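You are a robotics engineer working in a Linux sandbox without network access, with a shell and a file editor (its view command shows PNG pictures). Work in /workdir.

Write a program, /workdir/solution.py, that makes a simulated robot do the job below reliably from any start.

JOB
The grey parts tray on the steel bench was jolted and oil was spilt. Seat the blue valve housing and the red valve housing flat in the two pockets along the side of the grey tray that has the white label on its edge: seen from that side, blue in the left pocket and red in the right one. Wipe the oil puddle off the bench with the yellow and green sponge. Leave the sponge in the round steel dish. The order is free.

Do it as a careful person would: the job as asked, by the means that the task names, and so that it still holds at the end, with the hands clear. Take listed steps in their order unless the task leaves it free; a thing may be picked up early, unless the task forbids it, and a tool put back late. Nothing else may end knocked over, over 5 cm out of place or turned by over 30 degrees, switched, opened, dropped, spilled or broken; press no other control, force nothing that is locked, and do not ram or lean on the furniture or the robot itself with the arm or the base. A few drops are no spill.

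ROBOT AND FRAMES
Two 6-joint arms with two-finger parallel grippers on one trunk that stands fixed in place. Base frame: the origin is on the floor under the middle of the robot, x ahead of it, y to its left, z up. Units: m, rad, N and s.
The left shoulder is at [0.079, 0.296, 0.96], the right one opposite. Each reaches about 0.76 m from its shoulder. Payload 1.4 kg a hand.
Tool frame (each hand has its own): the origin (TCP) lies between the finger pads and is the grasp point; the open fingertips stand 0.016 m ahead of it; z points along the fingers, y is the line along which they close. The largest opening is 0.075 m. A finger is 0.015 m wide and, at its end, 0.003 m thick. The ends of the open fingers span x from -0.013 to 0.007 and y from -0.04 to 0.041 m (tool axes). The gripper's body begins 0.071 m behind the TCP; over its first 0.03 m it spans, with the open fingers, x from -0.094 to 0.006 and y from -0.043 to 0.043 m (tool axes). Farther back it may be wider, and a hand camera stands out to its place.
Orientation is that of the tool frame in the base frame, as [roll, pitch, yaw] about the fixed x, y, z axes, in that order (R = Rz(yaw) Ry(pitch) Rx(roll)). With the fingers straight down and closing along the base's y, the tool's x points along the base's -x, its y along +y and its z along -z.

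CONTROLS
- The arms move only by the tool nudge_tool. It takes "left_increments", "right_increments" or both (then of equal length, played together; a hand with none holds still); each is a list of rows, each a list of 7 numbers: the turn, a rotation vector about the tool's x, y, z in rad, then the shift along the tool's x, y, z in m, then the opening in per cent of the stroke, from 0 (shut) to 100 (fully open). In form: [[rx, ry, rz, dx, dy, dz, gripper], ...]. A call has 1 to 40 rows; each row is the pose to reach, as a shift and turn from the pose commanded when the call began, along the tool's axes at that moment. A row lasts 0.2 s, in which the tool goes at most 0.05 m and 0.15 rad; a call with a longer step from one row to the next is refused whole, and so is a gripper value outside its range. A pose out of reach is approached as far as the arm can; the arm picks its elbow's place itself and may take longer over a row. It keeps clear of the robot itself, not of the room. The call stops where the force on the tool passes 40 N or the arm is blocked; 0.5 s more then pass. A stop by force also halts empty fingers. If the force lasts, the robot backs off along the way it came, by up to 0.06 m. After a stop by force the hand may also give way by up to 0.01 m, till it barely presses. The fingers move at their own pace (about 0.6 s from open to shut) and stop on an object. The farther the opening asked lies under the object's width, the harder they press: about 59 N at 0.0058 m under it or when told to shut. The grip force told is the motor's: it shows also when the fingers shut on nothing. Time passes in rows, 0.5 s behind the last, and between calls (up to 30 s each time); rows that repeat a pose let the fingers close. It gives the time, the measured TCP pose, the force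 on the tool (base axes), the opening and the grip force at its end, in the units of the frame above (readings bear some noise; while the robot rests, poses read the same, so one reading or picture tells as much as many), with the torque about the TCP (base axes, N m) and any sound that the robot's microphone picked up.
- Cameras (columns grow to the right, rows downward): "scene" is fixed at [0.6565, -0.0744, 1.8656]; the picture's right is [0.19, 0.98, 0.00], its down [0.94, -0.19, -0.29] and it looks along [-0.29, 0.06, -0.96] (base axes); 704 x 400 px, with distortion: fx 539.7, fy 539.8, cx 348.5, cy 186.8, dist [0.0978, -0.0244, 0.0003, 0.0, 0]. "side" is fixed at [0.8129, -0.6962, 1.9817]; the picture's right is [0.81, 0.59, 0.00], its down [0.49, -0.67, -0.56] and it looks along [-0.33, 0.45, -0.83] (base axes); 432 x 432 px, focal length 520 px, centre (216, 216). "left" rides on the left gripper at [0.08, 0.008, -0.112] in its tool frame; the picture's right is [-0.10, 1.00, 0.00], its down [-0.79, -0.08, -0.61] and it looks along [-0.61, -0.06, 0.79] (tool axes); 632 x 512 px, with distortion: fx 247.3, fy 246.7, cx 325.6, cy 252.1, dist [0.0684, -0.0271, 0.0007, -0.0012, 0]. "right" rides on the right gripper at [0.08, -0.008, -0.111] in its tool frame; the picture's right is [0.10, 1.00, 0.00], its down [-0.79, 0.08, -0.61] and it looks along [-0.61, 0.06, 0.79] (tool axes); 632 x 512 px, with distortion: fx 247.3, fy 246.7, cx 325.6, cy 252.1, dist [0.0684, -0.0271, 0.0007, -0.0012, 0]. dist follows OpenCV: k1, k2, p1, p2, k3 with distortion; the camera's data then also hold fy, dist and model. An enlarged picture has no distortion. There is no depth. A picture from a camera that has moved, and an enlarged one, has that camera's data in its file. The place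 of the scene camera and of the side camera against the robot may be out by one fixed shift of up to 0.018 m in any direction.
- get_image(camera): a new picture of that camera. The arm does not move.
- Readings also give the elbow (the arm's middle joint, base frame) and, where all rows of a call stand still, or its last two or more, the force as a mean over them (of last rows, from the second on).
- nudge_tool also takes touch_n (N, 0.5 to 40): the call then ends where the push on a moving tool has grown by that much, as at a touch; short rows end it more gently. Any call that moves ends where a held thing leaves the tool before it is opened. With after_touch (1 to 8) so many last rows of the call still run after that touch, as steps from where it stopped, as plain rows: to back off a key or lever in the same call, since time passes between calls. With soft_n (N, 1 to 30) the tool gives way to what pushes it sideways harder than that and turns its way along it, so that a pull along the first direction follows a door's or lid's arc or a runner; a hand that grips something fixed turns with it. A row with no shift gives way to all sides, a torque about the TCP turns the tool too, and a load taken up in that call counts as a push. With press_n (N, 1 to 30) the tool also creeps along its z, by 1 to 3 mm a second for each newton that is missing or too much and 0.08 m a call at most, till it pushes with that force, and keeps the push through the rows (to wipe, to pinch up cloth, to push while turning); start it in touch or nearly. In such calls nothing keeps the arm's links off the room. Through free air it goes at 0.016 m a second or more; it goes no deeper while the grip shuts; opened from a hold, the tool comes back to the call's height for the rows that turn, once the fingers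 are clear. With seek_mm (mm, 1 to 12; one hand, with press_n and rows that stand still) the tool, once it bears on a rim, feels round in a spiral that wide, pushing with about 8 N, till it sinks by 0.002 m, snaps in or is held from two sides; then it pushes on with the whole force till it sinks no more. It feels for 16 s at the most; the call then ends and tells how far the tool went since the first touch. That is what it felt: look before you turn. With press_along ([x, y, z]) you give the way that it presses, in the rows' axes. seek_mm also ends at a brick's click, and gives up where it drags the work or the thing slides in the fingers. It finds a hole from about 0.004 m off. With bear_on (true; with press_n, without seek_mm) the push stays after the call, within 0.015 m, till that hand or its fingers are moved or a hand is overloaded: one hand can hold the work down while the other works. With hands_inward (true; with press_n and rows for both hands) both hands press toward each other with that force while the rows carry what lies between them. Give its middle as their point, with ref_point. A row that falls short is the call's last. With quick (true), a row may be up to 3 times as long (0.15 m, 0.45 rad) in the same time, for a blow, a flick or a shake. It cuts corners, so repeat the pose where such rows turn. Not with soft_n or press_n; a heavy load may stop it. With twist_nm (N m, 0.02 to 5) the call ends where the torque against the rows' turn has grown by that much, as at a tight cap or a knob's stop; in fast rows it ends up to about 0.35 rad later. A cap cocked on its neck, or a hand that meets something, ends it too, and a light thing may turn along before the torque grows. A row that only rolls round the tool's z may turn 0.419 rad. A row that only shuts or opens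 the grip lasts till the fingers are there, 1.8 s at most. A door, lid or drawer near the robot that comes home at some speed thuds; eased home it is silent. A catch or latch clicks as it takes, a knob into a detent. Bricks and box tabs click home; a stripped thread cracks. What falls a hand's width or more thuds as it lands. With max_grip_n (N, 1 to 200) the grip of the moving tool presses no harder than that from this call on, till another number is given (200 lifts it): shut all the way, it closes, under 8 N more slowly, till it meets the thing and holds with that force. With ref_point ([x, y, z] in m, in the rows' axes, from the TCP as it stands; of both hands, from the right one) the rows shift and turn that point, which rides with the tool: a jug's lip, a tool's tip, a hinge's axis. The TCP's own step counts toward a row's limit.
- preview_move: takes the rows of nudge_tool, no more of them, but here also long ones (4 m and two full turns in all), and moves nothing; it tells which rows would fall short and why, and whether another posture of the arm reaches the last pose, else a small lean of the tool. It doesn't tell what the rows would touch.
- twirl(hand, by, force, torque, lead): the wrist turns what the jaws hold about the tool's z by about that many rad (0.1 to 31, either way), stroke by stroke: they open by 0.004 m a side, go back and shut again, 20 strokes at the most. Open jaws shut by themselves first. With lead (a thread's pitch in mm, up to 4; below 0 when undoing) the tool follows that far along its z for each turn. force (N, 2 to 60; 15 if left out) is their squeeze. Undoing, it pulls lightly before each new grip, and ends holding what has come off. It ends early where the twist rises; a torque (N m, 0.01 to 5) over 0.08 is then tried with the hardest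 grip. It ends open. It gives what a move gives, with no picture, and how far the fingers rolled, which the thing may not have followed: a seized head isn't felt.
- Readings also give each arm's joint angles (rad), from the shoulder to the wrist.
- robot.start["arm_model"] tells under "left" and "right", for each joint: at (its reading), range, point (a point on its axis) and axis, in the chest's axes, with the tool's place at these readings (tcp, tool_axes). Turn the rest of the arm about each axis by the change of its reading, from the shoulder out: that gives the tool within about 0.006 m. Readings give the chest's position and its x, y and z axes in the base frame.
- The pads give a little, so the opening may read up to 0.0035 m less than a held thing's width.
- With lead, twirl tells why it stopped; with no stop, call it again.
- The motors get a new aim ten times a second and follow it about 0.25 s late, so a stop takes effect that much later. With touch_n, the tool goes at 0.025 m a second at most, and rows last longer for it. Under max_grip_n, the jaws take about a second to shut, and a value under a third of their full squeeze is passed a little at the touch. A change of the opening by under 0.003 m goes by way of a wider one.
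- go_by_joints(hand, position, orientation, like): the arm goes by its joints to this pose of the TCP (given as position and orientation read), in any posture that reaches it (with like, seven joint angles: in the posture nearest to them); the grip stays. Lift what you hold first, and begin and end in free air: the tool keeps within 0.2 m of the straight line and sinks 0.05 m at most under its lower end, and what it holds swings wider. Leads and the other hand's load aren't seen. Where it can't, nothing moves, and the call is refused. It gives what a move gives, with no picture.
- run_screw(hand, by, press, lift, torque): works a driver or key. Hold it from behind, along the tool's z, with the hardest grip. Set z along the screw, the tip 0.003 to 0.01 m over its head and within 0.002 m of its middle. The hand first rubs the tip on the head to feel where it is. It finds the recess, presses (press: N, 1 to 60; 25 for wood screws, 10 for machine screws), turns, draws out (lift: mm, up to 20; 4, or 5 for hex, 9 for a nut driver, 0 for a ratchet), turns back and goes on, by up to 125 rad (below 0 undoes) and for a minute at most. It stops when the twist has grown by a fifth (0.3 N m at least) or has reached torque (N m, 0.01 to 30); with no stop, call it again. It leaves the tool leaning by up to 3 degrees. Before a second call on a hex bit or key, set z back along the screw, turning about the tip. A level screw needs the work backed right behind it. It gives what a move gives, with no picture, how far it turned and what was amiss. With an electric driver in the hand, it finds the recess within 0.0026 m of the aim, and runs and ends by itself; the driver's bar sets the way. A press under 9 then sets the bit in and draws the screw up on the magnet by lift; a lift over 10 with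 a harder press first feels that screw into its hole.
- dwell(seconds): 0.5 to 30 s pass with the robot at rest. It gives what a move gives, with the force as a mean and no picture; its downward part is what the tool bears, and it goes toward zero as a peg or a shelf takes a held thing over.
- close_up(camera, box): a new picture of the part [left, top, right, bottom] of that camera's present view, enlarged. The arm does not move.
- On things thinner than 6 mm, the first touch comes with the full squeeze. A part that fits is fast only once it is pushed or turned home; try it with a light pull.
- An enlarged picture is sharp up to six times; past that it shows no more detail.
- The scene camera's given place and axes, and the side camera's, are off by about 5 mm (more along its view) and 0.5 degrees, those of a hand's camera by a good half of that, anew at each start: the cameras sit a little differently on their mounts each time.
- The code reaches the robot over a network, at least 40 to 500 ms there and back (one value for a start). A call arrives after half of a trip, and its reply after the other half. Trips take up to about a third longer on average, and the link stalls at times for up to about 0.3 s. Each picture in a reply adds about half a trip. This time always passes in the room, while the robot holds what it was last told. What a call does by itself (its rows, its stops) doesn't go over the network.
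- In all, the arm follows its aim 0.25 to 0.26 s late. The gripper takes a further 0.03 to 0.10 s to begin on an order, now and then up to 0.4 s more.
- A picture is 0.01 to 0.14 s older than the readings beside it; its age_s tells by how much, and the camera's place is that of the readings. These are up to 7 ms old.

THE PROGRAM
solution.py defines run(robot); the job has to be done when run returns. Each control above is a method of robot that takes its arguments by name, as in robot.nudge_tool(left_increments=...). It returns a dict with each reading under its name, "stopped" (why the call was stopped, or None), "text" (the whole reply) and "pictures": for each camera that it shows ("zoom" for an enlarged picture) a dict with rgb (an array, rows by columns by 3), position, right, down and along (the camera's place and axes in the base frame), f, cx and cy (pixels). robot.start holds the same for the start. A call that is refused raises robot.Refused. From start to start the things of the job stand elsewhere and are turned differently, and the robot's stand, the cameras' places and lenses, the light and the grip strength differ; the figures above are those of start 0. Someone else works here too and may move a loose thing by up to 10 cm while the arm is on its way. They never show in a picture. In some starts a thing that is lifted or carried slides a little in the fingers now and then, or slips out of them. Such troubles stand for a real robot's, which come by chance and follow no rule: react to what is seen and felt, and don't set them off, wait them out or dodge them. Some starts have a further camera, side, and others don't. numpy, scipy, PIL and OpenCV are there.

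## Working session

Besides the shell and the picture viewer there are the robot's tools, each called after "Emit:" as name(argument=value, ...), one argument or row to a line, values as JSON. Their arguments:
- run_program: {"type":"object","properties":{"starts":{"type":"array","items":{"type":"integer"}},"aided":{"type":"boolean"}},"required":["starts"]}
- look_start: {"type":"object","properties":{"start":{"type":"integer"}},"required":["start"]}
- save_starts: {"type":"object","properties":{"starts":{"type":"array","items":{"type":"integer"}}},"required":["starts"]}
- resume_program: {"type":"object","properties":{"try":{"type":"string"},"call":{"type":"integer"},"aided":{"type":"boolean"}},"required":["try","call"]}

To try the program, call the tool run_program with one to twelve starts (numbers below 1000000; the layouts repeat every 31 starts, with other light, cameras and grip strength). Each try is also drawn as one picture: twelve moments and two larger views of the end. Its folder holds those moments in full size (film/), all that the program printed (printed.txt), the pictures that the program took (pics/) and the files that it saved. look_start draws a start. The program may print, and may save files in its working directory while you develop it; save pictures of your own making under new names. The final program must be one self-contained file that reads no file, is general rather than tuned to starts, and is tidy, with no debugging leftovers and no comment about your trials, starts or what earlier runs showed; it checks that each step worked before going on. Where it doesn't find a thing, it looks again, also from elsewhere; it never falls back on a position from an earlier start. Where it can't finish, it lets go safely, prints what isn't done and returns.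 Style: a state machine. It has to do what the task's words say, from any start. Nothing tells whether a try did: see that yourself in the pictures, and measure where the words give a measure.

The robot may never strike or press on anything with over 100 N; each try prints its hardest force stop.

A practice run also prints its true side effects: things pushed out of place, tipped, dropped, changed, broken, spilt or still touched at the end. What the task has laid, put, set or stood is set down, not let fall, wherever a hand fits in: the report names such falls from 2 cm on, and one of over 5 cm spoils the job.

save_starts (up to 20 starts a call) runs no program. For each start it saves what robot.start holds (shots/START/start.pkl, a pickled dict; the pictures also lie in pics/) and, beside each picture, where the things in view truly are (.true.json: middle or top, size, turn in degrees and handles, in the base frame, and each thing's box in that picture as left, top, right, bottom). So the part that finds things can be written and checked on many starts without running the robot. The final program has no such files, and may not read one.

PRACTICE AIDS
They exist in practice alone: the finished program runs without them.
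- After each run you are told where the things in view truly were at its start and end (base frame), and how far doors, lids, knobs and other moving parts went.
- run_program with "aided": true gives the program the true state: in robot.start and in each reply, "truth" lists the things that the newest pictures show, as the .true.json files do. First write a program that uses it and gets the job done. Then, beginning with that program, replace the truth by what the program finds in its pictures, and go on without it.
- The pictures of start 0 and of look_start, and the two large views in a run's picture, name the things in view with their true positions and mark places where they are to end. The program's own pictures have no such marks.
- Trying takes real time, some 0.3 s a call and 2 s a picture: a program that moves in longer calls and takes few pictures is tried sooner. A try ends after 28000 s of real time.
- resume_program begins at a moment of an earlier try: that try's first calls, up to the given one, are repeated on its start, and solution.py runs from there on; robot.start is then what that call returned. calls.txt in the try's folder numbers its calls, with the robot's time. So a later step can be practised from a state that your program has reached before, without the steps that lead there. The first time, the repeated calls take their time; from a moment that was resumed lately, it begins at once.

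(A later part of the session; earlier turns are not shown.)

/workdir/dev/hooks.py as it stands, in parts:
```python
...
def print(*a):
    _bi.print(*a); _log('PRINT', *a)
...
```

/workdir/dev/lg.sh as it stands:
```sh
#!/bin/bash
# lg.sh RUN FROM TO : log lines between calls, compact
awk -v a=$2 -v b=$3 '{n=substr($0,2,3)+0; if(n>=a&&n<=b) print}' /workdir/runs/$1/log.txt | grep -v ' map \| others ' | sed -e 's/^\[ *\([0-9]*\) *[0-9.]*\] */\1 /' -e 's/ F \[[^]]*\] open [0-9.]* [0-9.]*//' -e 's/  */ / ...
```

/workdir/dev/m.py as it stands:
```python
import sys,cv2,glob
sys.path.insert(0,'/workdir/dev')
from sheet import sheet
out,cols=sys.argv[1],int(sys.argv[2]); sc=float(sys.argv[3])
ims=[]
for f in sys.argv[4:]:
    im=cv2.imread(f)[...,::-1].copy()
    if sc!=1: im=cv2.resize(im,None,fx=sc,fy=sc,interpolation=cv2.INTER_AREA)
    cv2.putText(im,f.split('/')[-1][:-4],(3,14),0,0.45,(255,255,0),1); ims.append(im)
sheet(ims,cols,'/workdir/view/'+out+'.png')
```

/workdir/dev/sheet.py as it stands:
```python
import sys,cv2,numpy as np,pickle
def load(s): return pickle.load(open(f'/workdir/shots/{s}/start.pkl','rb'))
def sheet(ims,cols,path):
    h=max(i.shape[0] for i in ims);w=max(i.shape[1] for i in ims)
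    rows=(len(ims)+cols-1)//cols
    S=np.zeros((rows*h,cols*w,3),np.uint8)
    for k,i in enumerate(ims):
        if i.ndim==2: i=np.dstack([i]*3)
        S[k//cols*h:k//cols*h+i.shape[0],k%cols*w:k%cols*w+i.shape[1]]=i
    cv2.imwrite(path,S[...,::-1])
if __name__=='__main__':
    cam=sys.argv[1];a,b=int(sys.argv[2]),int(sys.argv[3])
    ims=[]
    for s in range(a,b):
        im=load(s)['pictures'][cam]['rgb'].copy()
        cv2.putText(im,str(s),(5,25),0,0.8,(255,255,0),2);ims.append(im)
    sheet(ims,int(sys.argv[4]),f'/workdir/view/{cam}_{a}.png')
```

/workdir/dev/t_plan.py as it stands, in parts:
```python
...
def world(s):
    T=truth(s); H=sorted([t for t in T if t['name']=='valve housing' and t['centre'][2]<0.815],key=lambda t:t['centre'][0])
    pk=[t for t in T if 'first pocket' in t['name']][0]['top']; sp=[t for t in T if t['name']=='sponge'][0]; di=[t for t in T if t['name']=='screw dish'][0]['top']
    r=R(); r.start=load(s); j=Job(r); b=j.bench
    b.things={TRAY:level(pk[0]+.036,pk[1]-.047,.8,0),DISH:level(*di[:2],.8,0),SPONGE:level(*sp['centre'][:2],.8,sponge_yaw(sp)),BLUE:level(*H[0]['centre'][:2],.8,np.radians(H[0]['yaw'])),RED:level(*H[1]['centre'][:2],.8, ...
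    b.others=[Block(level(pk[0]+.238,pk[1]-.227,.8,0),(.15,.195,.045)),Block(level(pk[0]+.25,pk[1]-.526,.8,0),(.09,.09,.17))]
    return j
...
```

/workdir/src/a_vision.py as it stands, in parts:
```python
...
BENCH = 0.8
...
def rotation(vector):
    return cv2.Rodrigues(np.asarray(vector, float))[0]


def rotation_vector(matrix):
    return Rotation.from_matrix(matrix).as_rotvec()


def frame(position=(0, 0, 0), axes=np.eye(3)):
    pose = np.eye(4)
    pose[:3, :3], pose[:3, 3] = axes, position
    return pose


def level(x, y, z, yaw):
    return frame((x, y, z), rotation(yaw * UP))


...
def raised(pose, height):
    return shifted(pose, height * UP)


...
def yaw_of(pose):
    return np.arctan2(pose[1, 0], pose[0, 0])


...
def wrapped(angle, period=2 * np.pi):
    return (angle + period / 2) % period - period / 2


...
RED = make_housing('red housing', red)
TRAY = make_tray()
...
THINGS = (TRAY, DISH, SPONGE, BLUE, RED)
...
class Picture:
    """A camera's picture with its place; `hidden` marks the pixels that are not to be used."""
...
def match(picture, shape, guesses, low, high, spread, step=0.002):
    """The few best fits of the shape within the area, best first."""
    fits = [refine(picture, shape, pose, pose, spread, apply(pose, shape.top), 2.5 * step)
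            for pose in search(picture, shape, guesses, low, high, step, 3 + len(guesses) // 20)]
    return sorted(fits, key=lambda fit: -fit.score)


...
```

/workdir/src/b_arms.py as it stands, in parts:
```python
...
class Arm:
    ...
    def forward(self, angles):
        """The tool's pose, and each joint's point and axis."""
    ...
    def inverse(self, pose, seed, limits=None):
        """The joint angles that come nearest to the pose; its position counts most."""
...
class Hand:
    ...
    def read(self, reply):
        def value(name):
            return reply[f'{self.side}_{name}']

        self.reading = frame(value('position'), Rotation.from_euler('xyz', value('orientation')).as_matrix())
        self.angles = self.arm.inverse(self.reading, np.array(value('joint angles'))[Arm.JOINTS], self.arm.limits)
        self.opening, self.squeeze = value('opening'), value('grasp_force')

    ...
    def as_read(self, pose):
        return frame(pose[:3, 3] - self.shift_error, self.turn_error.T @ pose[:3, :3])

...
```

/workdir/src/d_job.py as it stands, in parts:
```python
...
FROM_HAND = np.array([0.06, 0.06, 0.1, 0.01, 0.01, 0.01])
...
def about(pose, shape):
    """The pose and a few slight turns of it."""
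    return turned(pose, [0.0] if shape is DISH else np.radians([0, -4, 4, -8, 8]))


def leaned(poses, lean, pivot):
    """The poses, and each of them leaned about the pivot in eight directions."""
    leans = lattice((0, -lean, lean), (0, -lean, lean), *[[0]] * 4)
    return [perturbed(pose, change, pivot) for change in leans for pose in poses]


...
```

View /workdir/view/a.png

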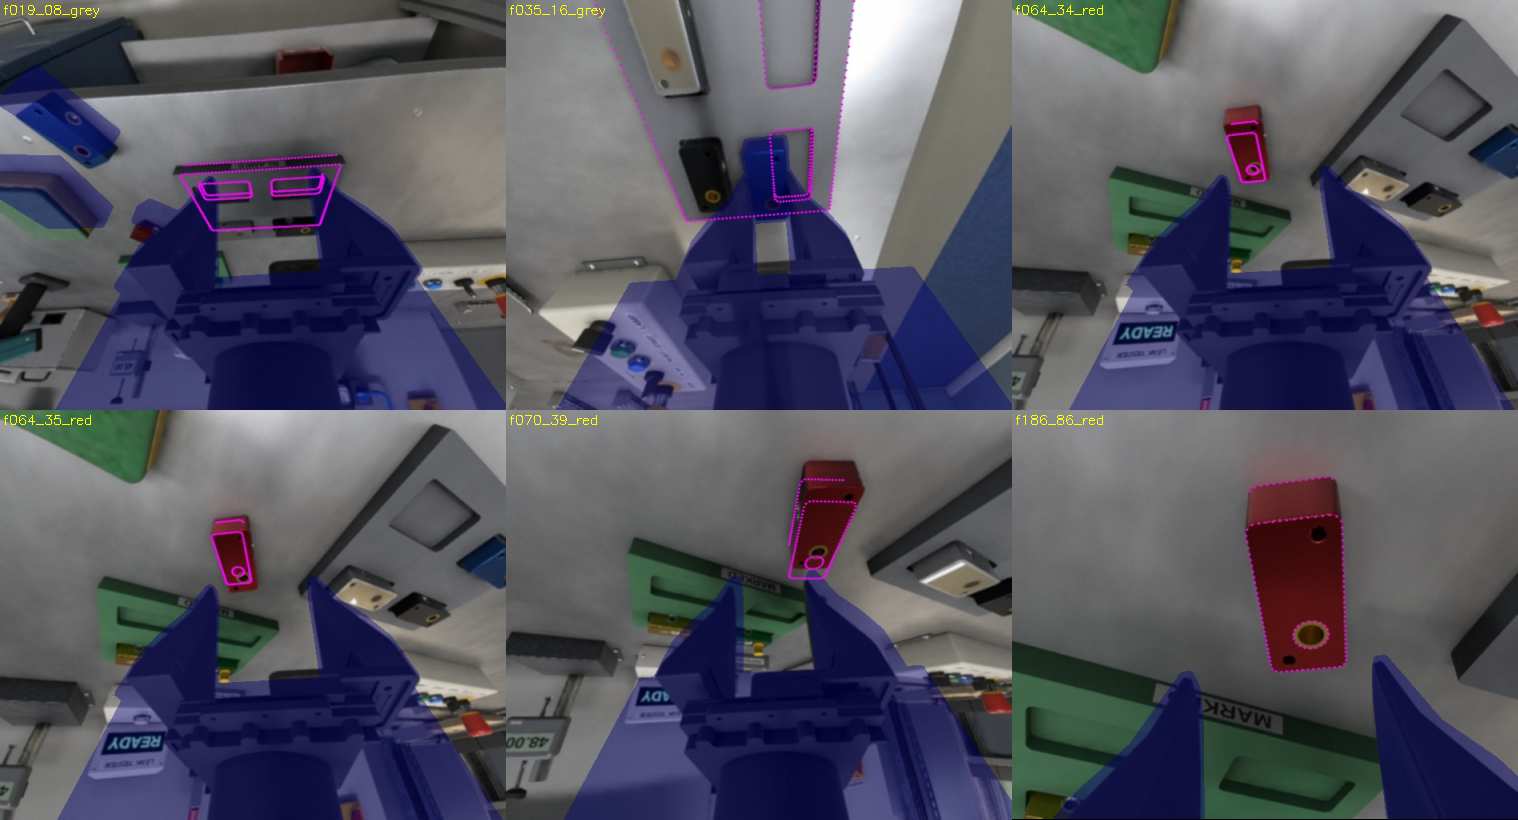

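```bash
cd /workdir && dev/lg.sh 011_start18 73 88 125 | grep -v 'STATE\|oil\|fit tray\|fit steel\|fit sponge\|fit blue\|plan right'; echo; dev/lg.sh 011_start18 171 177 125 | grep -v 'STATE\|oil\|fit tray\|fit steel\|fit sponge\|fit blue\|plan right'; echo;  dev/lg.sh 011_start18 190 207 125 | grep -v 'STATE\|oil\|fit tray\|fit steel\|fit sponge\|fit blue\|plan right'; grep -E '^\[(18[3-7]|207)' runs/011_start18/log.txt | grep move | sed 's/.*F /F /' | cut -c1-60
```

```text
73 fit red 0.02 OK s0.97 c0.94 v1.00 (554.7,169.9,800.1) yaw26.1 tilt0.0
73 plan left red (554.7,169.9,800.0) yaw26.1 tilt0.0 tool (551.0,168.1,826.4) yaw-153.9 tilt16.0 open 0.054 w 0.028 base 10.6
73 plan left red (554.7,169.9,800.0) yaw26.1 tilt0.0 tool (551.0,168.1,826.4) yaw-153.9 tilt16.0 open 0.054 w 0.028 base 10.6
74 move left 16 (549.7,162.3,883.0) yaw-153.2 tilt15.4 miss [-1.3 -5.8 -3.4] 1.4 
75 fit red 0.04 OK s0.59 c0.80 v1.00 (588.0,162.7,801.0) yaw25.9 tilt2.2
75 fit red 0.04 OK s0.61 c0.80 v1.00 (591.1,162.8,798.2) yaw26.0 tilt6.0
75 fit red 0.13 BAD s0.52 c0.89 v1.00 (562.9,150.8,802.8) yaw-154.4 tilt2.5
75 err left [-31.8 0.3 -0.4] [ 4.6 10. 2.6]
75 plan left red (583.2,167.1,800.0) yaw25.8 tilt0.0 tool (579.4,165.3,826.4) yaw-154.2 tilt16.0 open 0.054 w 0.028 base 10.6
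76 move left 2 (575.4,164.5,858.9) yaw-154.5 tilt14.6 miss [ -4. -0.8 -11. ] 1.6 
77 move left 1 (578.2,164.3,848.0) yaw-154.4 tilt15.4 miss [-1.2 -1. -1.9] 0.7 
78 fit red 0.015 BAD s0.32 c0.32 v0.98 (564.7,171.6,806.2) yaw26.6 tilt0.6
79 fit red 0.04 OK s0.95 c0.89 v1.00 (538.3,159.8,814.3) yaw26.0 tilt4.7
79 err left [-31.8 0.3 -11.8] [3.3 5.5 2.7]
79 PRINT PICK: the red is not where it was seen before
80 move left 5 (582.2,163.8,897.4) yaw-152.9 tilt21.3 miss [ 4. -0.5 10.8] 2.5 
81 move left 17 (222.1,482.8,1008.8) yaw-134.2 tilt1.5 miss [2.1 2.8 8.8] 1.5 
82 fit red 0.02 OK s0.97 c0.93 v1.00 (554.7,169.9,799.9) yaw26.7 tilt0.0
82 plan left red (554.7,169.9,800.0) yaw26.7 tilt0.0 tool (551.5,168.2,826.6) yaw-153.3 tilt12.0 open 0.054 w 0.028 base 7.4 
82 plan left red (554.7,169.9,800.0) yaw26.7 tilt0.0 tool (551.5,168.2,826.6) yaw-153.3 tilt12.0 open 0.054 w 0.028 base 7.4 
83 move left 16 (548.4,163.6,886.4) yaw-152.8 tilt13.3 miss [-3.1 -4.7 -0.1] 2.2 
84 fit red 0.04 OK s0.60 c0.80 v1.00 (592.6,161.3,803.1) yaw25.4 tilt2.6
84 fit red 0.04 OK s0.93 c0.88 v1.00 (567.7,152.4,826.4) yaw25.8 tilt4.2
84 err left [-31.8 0.3 -37.1] [2.3 9.5 2.5]
84 plan left red (563.4,151.3,800.0) yaw25.8 tilt0.0 tool (559.7,149.5,826.4) yaw-154.2 tilt16.0 open 0.054 w 0.028 base 10.6
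85 move left 3 (552.7,151.5,833.2) yaw-154.9 tilt13.3 miss [ -7. 2. -16.8] 3.1 
86 move left 3 (561.5,149.2,851.8) yaw-153.9 tilt16.6 miss [ 1.8 -0.3 1.8] 0.6 
87 fit red 0.015 BAD s0.24 c0.23 v0.97 (549.2,159.5,798.3) yaw29.4 tilt0.4
88 fit red 0.04 OK s0.95 c0.88 v1.00 (533.6,155.1,776.2) yaw25.8 tilt4.6
88 err left [-31.8 0.3 -11.6] [3.7 5.1 2.7]
88 PRINT PICK: the red is not where it was seen before

171 fit red 0.02 OK s0.97 c0.94 v1.00 (554.7,169.9,800.1) yaw26.1 tilt0.0
171 plan left red (554.7,169.9,800.0) yaw26.1 tilt0.0 tool (551.5,168.3,826.6) yaw-153.9 tilt12.0 open 0.054 w 0.028 base 7.4
171 plan left red (554.7,169.9,800.0) yaw26.1 tilt0.0 tool (551.5,168.3,826.6) yaw-153.9 tilt12.0 open 0.054 w 0.028 base 7.4
172 move left 16 (549.8,165.1,884.3) yaw-153.3 tilt13.2 miss [-1.7 -3.2 -2.3] 2.2 
173 fit red 0.04 OK s0.56 c0.77 v1.00 (592.1,157.8,802.9) yaw25.1 tilt1.6
173 fit red 0.04 OK s0.91 c0.88 v1.00 (567.1,153.2,824.5) yaw25.5 tilt4.1
173 err left [-31.8 0.3 -35.2] [3.1 9.2 2.6]
173 plan left red (562.8,152.5,800.0) yaw25.5 tilt0.0 tool (559.1,150.7,826.4) yaw-154.5 tilt16.0 open 0.054 w 0.028 base 10.
174 move left 3 (552.9,151.7,839.2) yaw-154.7 tilt14.2 miss [ -6.2 1. -10.7] 2.0 
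175 move left 2 (558.1,151.0,848.0) yaw-154.5 tilt15.5 miss [-1. 0.3 -1.9] 0.5 
176 fit red 0.015 BAD s0.24 c0.23 v0.93 (549.3,161.2,799.2) yaw29.7 tilt0.6
177 fit red 0.04 OK s0.66 c0.90 v1.00 (533.8,155.2,777.8) yaw25.7 tilt2.1
177 fit red 0.04 OK s0.95 c0.88 v1.00 (534.3,156.5,777.3) yaw26.1 tilt4.4
177 err left [-31.8 0.3 -10.9] [3.3 4.8 2.7]
177 PRINT PICK: the red is not where it was seen before

190 fit red 0.02 OK s0.97 c0.94 v1.00 (556.8,167.4,797.1) yaw27.7 tilt0.0
190 plan left red (556.7,167.6,800.0) yaw27.7 tilt0.0 tool (553.1,165.7,826.4) yaw-152.3 tilt16.0 open 0.054 w 0.028 base 10.
190 plan left red (556.7,167.6,800.0) yaw27.7 tilt0.0 tool (553.1,165.7,826.4) yaw-152.3 tilt16.0 open 0.054 w 0.028 base 10.
191 move left 16 (552.8,158.8,884.9) yaw-152.2 tilt16.2 miss [-0.3 -6.9 -1.6] 1.5 
192 fit red 0.04 OK s0.58 c0.81 v1.00 (597.0,177.9,796.6) yaw27.0 tilt1.6
192 fit red 0.04 BAD s0.54 c0.83 v1.00 (589.0,173.1,803.5) yaw26.5 tilt6.0
192 fit red 0.13 BAD s0.48 c0.89 v1.00 (559.0,156.9,814.5) yaw-154.9 tilt2.8
192 err left [-31.2 16.5 -11.3] [4.5 6.2 1.8]
192 plan left red (595.7,179.9,800.0) yaw27.0 tilt0.0 tool (591.1,177.6,825.9) yaw-153.0 tilt24.0 open 0.054 w 0.028 base 17.
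193 move left 2 (589.5,177.4,885.9) yaw-152.8 tilt24.0 miss [-1.7 -0.2 0. ] 0.2 
194 fit red 0.04 OK s0.55 c0.78 v1.00 (603.6,171.6,811.4) yaw26.3 tilt4.5
194 fit red 0.04 OK s0.56 c0.82 v1.00 (604.4,171.7,812.8) yaw26.3 tilt3.1
194 fit red 0.13 OK s0.55 c0.78 v1.00 (603.5,171.6,811.4) yaw26.3 tilt4.5
194 err left [-37.5 21.5 -23.4] [6.9 8.1 2.5]
194 plan left red (595.7,179.9,800.0) yaw27.0 tilt0.0 tool (591.1,177.6,825.9) yaw-153.0 tilt24.0 open 0.054 w 0.028 base 17.
195 move left 4 (577.9,178.2,835.7) yaw-153.4 tilt21.1 miss [-13.2 0.5 -13.7] 3.8 
196 move left 3 (583.9,178.3,839.6) yaw-153.1 tilt22.8 miss [-7.2 0.6 -9.8] 1.5 
197 move left 2 (592.0,178.1,852.1) yaw-153.1 tilt24.3 miss [0.9 0.4 2.7] 0.5 
198 fit red 0.015 BAD s0.31 c0.00 v1.00 (609.5,185.3,798.3) yaw23.7 tilt1.2
199 fit red 0.04 BAD s0.37 c0.41 v1.00 (558.7,191.8,795.6) yaw25.4 tilt3.4
199 fit red 0.04 BAD s0.37 c0.41 v1.00 (558.7,191.8,795.6) yaw25.4 tilt3.4
199 fit red 0.13 OK s0.95 c0.89 v0.89 (534.4,182.5,792.4) yaw27.3 tilt3.9
199 err left [-37.5 21.5 -13.4] [3.7 5.9 2.5]
199 PRINT PICK: the red is not where it was seen before
200 move left 5 (590.5,177.9,913.6) yaw-150.9 tilt26.7 miss [-1.5 -0.2 1.5] 1.5 
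201 move left 17 (223.4,486.0,1005.0) yaw-134.3 tilt1.8 miss [3.4 6. 5. ] 1.8 
202 fit red 0.02 OK s0.97 c0.94 v1.00 (556.8,167.4,797.3) yaw28.0 tilt0.0
202 plan left red (556.7,167.6,800.0) yaw28.0 tilt0.0 tool (553.1,165.6,826.4) yaw-152.0 tilt16.0 open 0.054 w 0.028 base 10.
202 plan left red (556.7,167.6,800.0) yaw28.0 tilt0.0 tool (553.1,165.6,826.4) yaw-152.0 tilt16.0 open 0.054 w 0.028 base 10.
203 move left 16 (552.1,160.2,886.8) yaw-151.4 tilt16.6 miss [-1. -5.5 0.4] 1.9 
204 fit red 0.04 OK s0.59 c0.80 v1.00 (588.5,184.8,796.4) yaw27.3 tilt1.7
204 fit red 0.04 OK s0.60 c0.79 v1.00 (587.8,183.3,796.9) yaw26.8 tilt6.4
204 fit red 0.13 OK s0.59 c0.80 v1.00 (588.5,184.7,796.4) yaw27.4 tilt1.7
204 err left [-37.5 21.5 -7.7] [ 5.6 12. 2.3]
204 plan left red (578.0,186.0,800.0) yaw26.6 tilt0.0 tool (574.8,184.4,826.6) yaw-153.4 tilt12.0 open 0.054 w 0.028 base 7.4
205 move left 2 (571.0,184.3,878.0) yaw-153.3 tilt11.7 miss [-3.7 -0.1 -8.6] 0.5 
206 fit red 0.04 BAD s0.46 c0.74 v1.00 (608.2,178.1,809.9) yaw26.2 tilt0.9
206 fit red 0.04 BAD s0.42 c0.89 v1.00 (610.1,175.9,804.6) yaw22.6 tilt7.6
206 fit red 0.13 BAD s0.43 c0.75 v1.00 (612.0,178.9,803.3) yaw25.1 tilt1.9
206 PRINT PICK: the left camera does not show the red
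207 move left 5 (548.8,187.3,860.7) yaw-153.7 tilt7.6 miss [-22.2 3. -67.3] 5.9 stopped in row 4 (left hand): the force on th
207 PRINT RECOVER: the left hand was stopped: stopped in row 4 (left hand): the force on the tool passed its limit at 40 N (t
F [2.0, 0.2, 3.3] open 0.0538 0.1  
F [-2.6, 1.0, -2.1] open 0.0541 0.1  
F [10.4, -2.3, -1.2] open 0.0541 0.0  
F [3.3, -0.8, -3.6] open 0.0541 0.1  stopped in row 3 (left 
F [6.7, -1.8, -0.9] open 0.0749 0.1  stopped in row 4 (left 
```

```bash
cd /workdir/dev && cat > t_err.py <<'EOF'
# for each wide look: reading's elbow, and the pose error that the best fit implies
from t_plan import *
import glob,json,re
def pic(d):
    p=Picture.__new__(Picture); p.rgb=d['rgb'].astype(np.float32); p.hidden=d['hidden'].copy(); p.pose=d['pose'].copy(); p.focal=d['focal']; p.centre=d['centre']; p.dist=d['dist']; return p
SH={s.name:s for s in THINGS}
if __name__=='__main__':
  run=sys.argv[1]; s=int(run.split('start')[1]); j=world(s); L=open(f'../runs/{run}/log.txt').read().split('\n')
  a=j.hands[0].arm
  for e in (0.035,0.26,0.4,0.465,0.6,0.75,0.9):
    q=a.home.copy(); q[2]=e; P=a.forward(q)[1]; print(e,round(norm(P[4]-P[1]),4),round(norm(P[3]-P[1]),4),end=' | ')
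  print(a.limits.T, a.points, a.tool[:3,3])
  err={'left':(np.zeros(3),np.zeros(3)),'right':(np.zeros(3),np.zeros(3))}; last=None; mp={}
  for l in L:
    n=lambda t:np.array([float(x) for x in re.findall(r'-?\d+\.?\d*',t)])
    if ' map ' in l: mp[l.split('map ')[1].split(' (')[0]]=n(l.split('(')[1])[:3]
  for f in sorted(glob.glob(f'../runs/{run}/w*.pkl')):
    d=pickle.load(open(f,'rb')); call=int(f.split('/w')[1][:3]); 
    pre=[l for l in L if ' err ' in l and int(l[1:4])<call]; side=[l for l in L if ' move ' in l and int(l[1:4])<call][-1].split('move ')[1].split()[0]
    pre=[l for l in pre if side in l]; 
    if not pre: continue
    v=n(pre[-1].split(side)[1]); h=j.hands[side=='right']; h.shift_error=v[:3]/1000; h.turn_error=rotation(np.radians(v[3:]))
    rd=h.as_read(d['hand']); sh=SH[d['shape']]; known=d['things'][sh.name]; p=pic(d)
    G=[raised(g,z) for z in (0,.012,-.012,.024) for g in leaned(about(known,sh),0.07,d['hand'][:3,3])]
    F=match(p,sh,G,known[:2,3]-.05,known[:2,3]+.05,FROM_HAND); ft=F[0]
    m=level(*(mp[sh.name][:2]/1000),BENCH,yaw_of(known)) if sh in(TRAY,RED) else known
    if abs(wrapped(yaw_of(ft.pose)-yaw_of(m)))>1.5: m=m@level(0,0,0,np.pi)
    true=m@inv(ft.pose)@d['hand']
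    qr=h.arm.inverse(rd,h.arm.home,h.arm.limits); qt=h.arm.inverse(frame(rd[:3,3],true[:3,:3]),h.arm.home,h.arm.limits)
    print(call,side,sh.name[:4],f's{ft.support:.2f}','shift',((true-rd)[:3,3]*1000).round(0),'turn',np.degrees(rotation_vector(true[:3,:3]@rd[:3,:3].T)).round(1),'elbow read',qr[2].round(2),'true',qt[2].round(2))
EOF
python3 t_err.py 011_start18
```

```text
0.035 0.5555 0.5135 | 0.26 0.5499 0.5162 | 0.4 0.5429 0.5146 | 0.465 0.5387 0.513 | 0.6 0.5283 0.5079 | 0.75 0.5139 0.4996 | 0.9 0.4966 0.4884 | [[-2.5831  3.0194]
 [-1.5359  2.0595]
 [ 0.0349  3.0543]
 [-1.5359  1.5359]
 [ 0.0349  3.1067]
 [-2.0595  2.0595]] [[0.0602 0.3001 0.9191]
 [0.0799 0.2965 0.96  ]
 [0.1111 0.2909 1.2221]
 [0.3564 0.2463 1.2598]
 [0.396  0.2392 1.1862]
 [0.3574 0.2458 1.1505]] [0.3145 0.2443 1.0192]
22 left blue s0.98 shift [-7. 16.  2.] turn [1.3 5.  2.5] elbow read 1.48 true 1.36
35 left grey s0.86 shift [-9. -3. -5.] turn [-0.7  6.9  2.5] elbow read 1.37 true 1.18
64 left red  s0.94 shift [-39.  22. -38.] turn [3.5 8.9 3.1] elbow read 0.48 true 0.51
70 left red  s0.92 shift [-12.  17.  -5.] turn [1.3 4.8 9.5] elbow read 0.66 true 0.05
75 left red  s0.95 shift [-33.  15. -30.] turn [3.1 8.5 2.9] elbow read 0.62 true 0.53
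79 left red  s0.95 shift [-16.   9. -12.] turn [2.5 5.1 2.5] elbow read 0.73 true 0.12
84 left red  s0.94 shift [-38.  16. -37.] turn [3.4 9.9 3.5] elbow read 0.55 true 0.5
88 left red  s0.95 shift [-15.  12. -11.] turn [2.3 4.4 2.6] elbow read 0.74 true 0.23
148 right stee s0.86 shift [-2.  6.  3.] turn [ 3.2 -1.  -0. ] elbow read 1.64 true 1.66
173 left red  s0.92 shift [-38.  15. -35.] turn [3.1 9.2 3.2] elbow read 0.5 true 0.51
177 left red  s0.95 shift [-15.  11. -11.] turn [3.4 4.8 2.2] elbow read 0.76 true 0.16
182 left red  s0.94 shift [-34.  16. -31.] turn [3.  8.6 3.4] elbow read 0.56 true 0.52
192 left red  s0.93 shift [-38.  20. -37.] turn [4.  9.4 2.9] elbow read 0.51 true 0.5
194 left red  s0.51 shift [-46.  26. -52.] turn [9.5 7.5 4.3] elbow read 0.48 true 0.5
199 left red  s0.49 shift [-28.  -1. -16.] turn [11.5  5.4  2. ] elbow read 0.7 true 0.56
204 left red  s0.93 shift [-38.  20. -36.] turn [3.9 8.7 3.4] elbow read 0.46 true 0.5
206 left red  s0.48 shift [-60.  20. -39.] turn [ 8.1 18.4  4.7] elbow read 0.5 true 0.49
```

```bash
cd /workdir && dev/lg.sh 011_start0 98 107 135 | grep -v 'oil\|fit tray\|fit steel\|fit red\|fit blue\|plan left'; echo; dev/lg.sh 011_start12 64 88 135 | grep -v 'oil\|fit tray\|fit steel\|fit red\|fit blue\|plan left' | tail -22; R=runs/011_start0; Q=runs/011_start12; python3 dev/m.py a 3 0.8 $(ls $R/f10[0-7]*sponge*.jpg | sed -n '1p;$p') $(ls $Q/f0[78]*sponge*.jpg | tail -1) $(ls $Q/f087*load.jpg) $(ls runs/011_start30/f374*.jpg | tail -1) $(ls $Q/f09[4-9]*sponge*.jpg | head -1)
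```

```text
98 fit sponge 0.02 OK s0.97 c1.00 v1.00 (541.1,3.7,834.1) yaw-8.7 tilt0.0
98 STATE CHOOSE red
98 plan right sponge (537.1,6.4,800.0) yaw-8.7 tilt0.0 tool (530.9,7.3,824.7) yaw171.3 tilt36.0 open 0.075 w 0.032 base 31.0 32.8 1.6s
98 STATE PICK sponge
98 plan right sponge (537.1,6.4,800.0) yaw-8.7 tilt0.0 tool (530.9,7.3,824.7) yaw171.3 tilt36.0 open 0.075 w 0.032 base 31.0 32.8 1.6s
99 move right 18 (485.3,-63.4,900.7) yaw165.3 tilt31.0 miss [ 2.1 0.1 -0.3] 0.7 
100 move right 3 (529.9,6.1,886.6) yaw171.4 tilt36.0 miss [-1. -1.2 1.9] 0.1 
101 fit sponge 0.04 OK s0.78 c0.87 v1.00 (535.0,13.2,804.0) yaw-8.9 tilt1.0
101 fit sponge 0.04 OK s0.74 c0.87 v1.00 (533.4,13.7,803.6) yaw-8.7 tilt3.4
101 fit sponge 0.13 OK s0.78 c0.87 v1.00 (535.0,13.2,804.0) yaw171.0 tilt1.0
101 err right [-18.9 -16.5 -4. ] [0.4 0.9 0.2]
101 plan right sponge (537.1,6.4,800.0) yaw-8.7 tilt0.0 tool (530.9,7.3,824.7) yaw171.3 tilt36.0 open 0.075 w 0.032 base 31.0 31.0 1.3s
102 move right 4 (530.0,5.4,855.2) yaw171.5 tilt35.6 miss [-0.9 -2. -3. ] 0.4 
103 fit sponge 0.015 OK s0.87 c0.57 v1.00 (536.6,6.9,800.3) yaw-8.6 tilt0.2
103 err right [-18.3 -17. -4.2] [0.3 1. 0.1]
104 move right 4 (531.8,6.6,826.5) yaw171.2 tilt36.0 miss [ 0.9 -0.7 1.7] 0.2 
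105 move right 1 (531.3,6.4,825.3) yaw171.5 tilt35.8 miss [ 0.4 -0.9 0.5] 0.2 
106 fit sponge 0.015 BAD s0.65 c0.21 v0.84 (531.1,7.5,799.4) yaw-7.1 tilt3.1
107 fit sponge 0.04 BAD s0.64 c0.25 v0.80 (531.7,7.2,799.1) yaw-6.5 tilt2.8
107 fit sponge 0.04 BAD s0.39 c0.29 v0.81 (507.4,12.0,801.5) yaw-3.5 tilt7.1
107 fit sponge 0.13 OK s0.57 c0.66 v0.68 (588.4,121.6,800.1) yaw89.7 tilt0.6
107 err right [-18.3 -17. -3.4] [-0.3 0.7 0.1]
107 PRINT PICK: the sponge is not where it was seen before
107 STATE RECOVER sponge

74 fit sponge 0.015 OK s0.81 c1.00 v0.86 (620.8,-56.0,810.4) yaw106.6 tilt1.9
74 err right [ 7.8 16.3 -13.8] [1.8 3.7 0. ]
75 move right 2 (622.6,-48.8,864.6) yaw106.6 tilt19.9 miss [-0.2 1.5 -0.5] 0.2 
76 fit sponge 0.015 OK s0.82 c1.00 v0.88 (622.4,-52.5,799.1) yaw106.8 tilt0.5
76 err right [ 11.3 17.8 -12.9] [ 1.3 3.7 -0.1]
77 move right 1 (619.8,-50.7,861.0) yaw106.8 tilt18.9 miss [-2.9 -0.3 -4.2] 1.1 
78 move right 1 (620.7,-49.9,861.3) yaw106.9 tilt19.2 miss [-2. 0.5 -3.9] 0.8 
79 fit sponge 0.015 OK s0.82 c1.00 v1.00 (626.5,-51.6,800.2) yaw106.8 tilt0.3
79 err right [ 11. 18.1 -13.1] [ 1.1 4. -0.2]
80 move right 4 (623.1,-49.7,832.9) yaw106.5 tilt20.2 miss [0.4 0.7 1.3] 0.3 
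81 fit sponge 0.015 OK s0.76 c1.00 v0.83 (625.6,-52.1,799.1) yaw106.5 tilt0.9
81 err right [ 11.6 18.3 -12.1] [ 1.8 4.4 -0. ]
82 grip (0.032,) 0.0354 2.9 (623.9,-50.0,834.0) yaw106.7 tilt20.1 stopped in row 1 (right hand): the held thing left the tool; the comm
83 move right 4 (624.3,-48.8,836.7) yaw106.8 tilt20.4 miss [ 0.4 1.2 -15.3] 0.3 stopped in row 1 (right hand): the held thing left the 
84 move right 3 (624.2,-49.2,835.6) yaw106.7 tilt20.3 miss [ 0.3 0.8 -16.4] 0.2 stopped in row 1 (right hand): the held thing left the 
85 move right 3 (624.2,-47.4,838.7) yaw106.9 tilt20.5 miss [ 0.3 2.6 -13.3] 0.5 stopped in row 2 (right hand): the held thing left the 
86 move right 3 (624.7,-48.4,838.4) yaw106.8 tilt20.4 miss [ 0.8 1.6 -13.6] 0.3 stopped in row 2 (right hand): the held thing left the 
87 load s0.32 c0.86 (628.8,-49.8,805.2) yaw106.8 tilt0.4 inhand [-3. -8.3 32.4] dturn [ 0. 0. -0.]
87 STATE WIPE sponge
88 move right 4 (625.5,-49.0,893.7) yaw106.7 tilt20.5 miss [ 0.8 -0.6 0.3] 0.2 
88 PRINT WIPE: the sponge is not in the fingers
88 STATE RECOVER sponge
```

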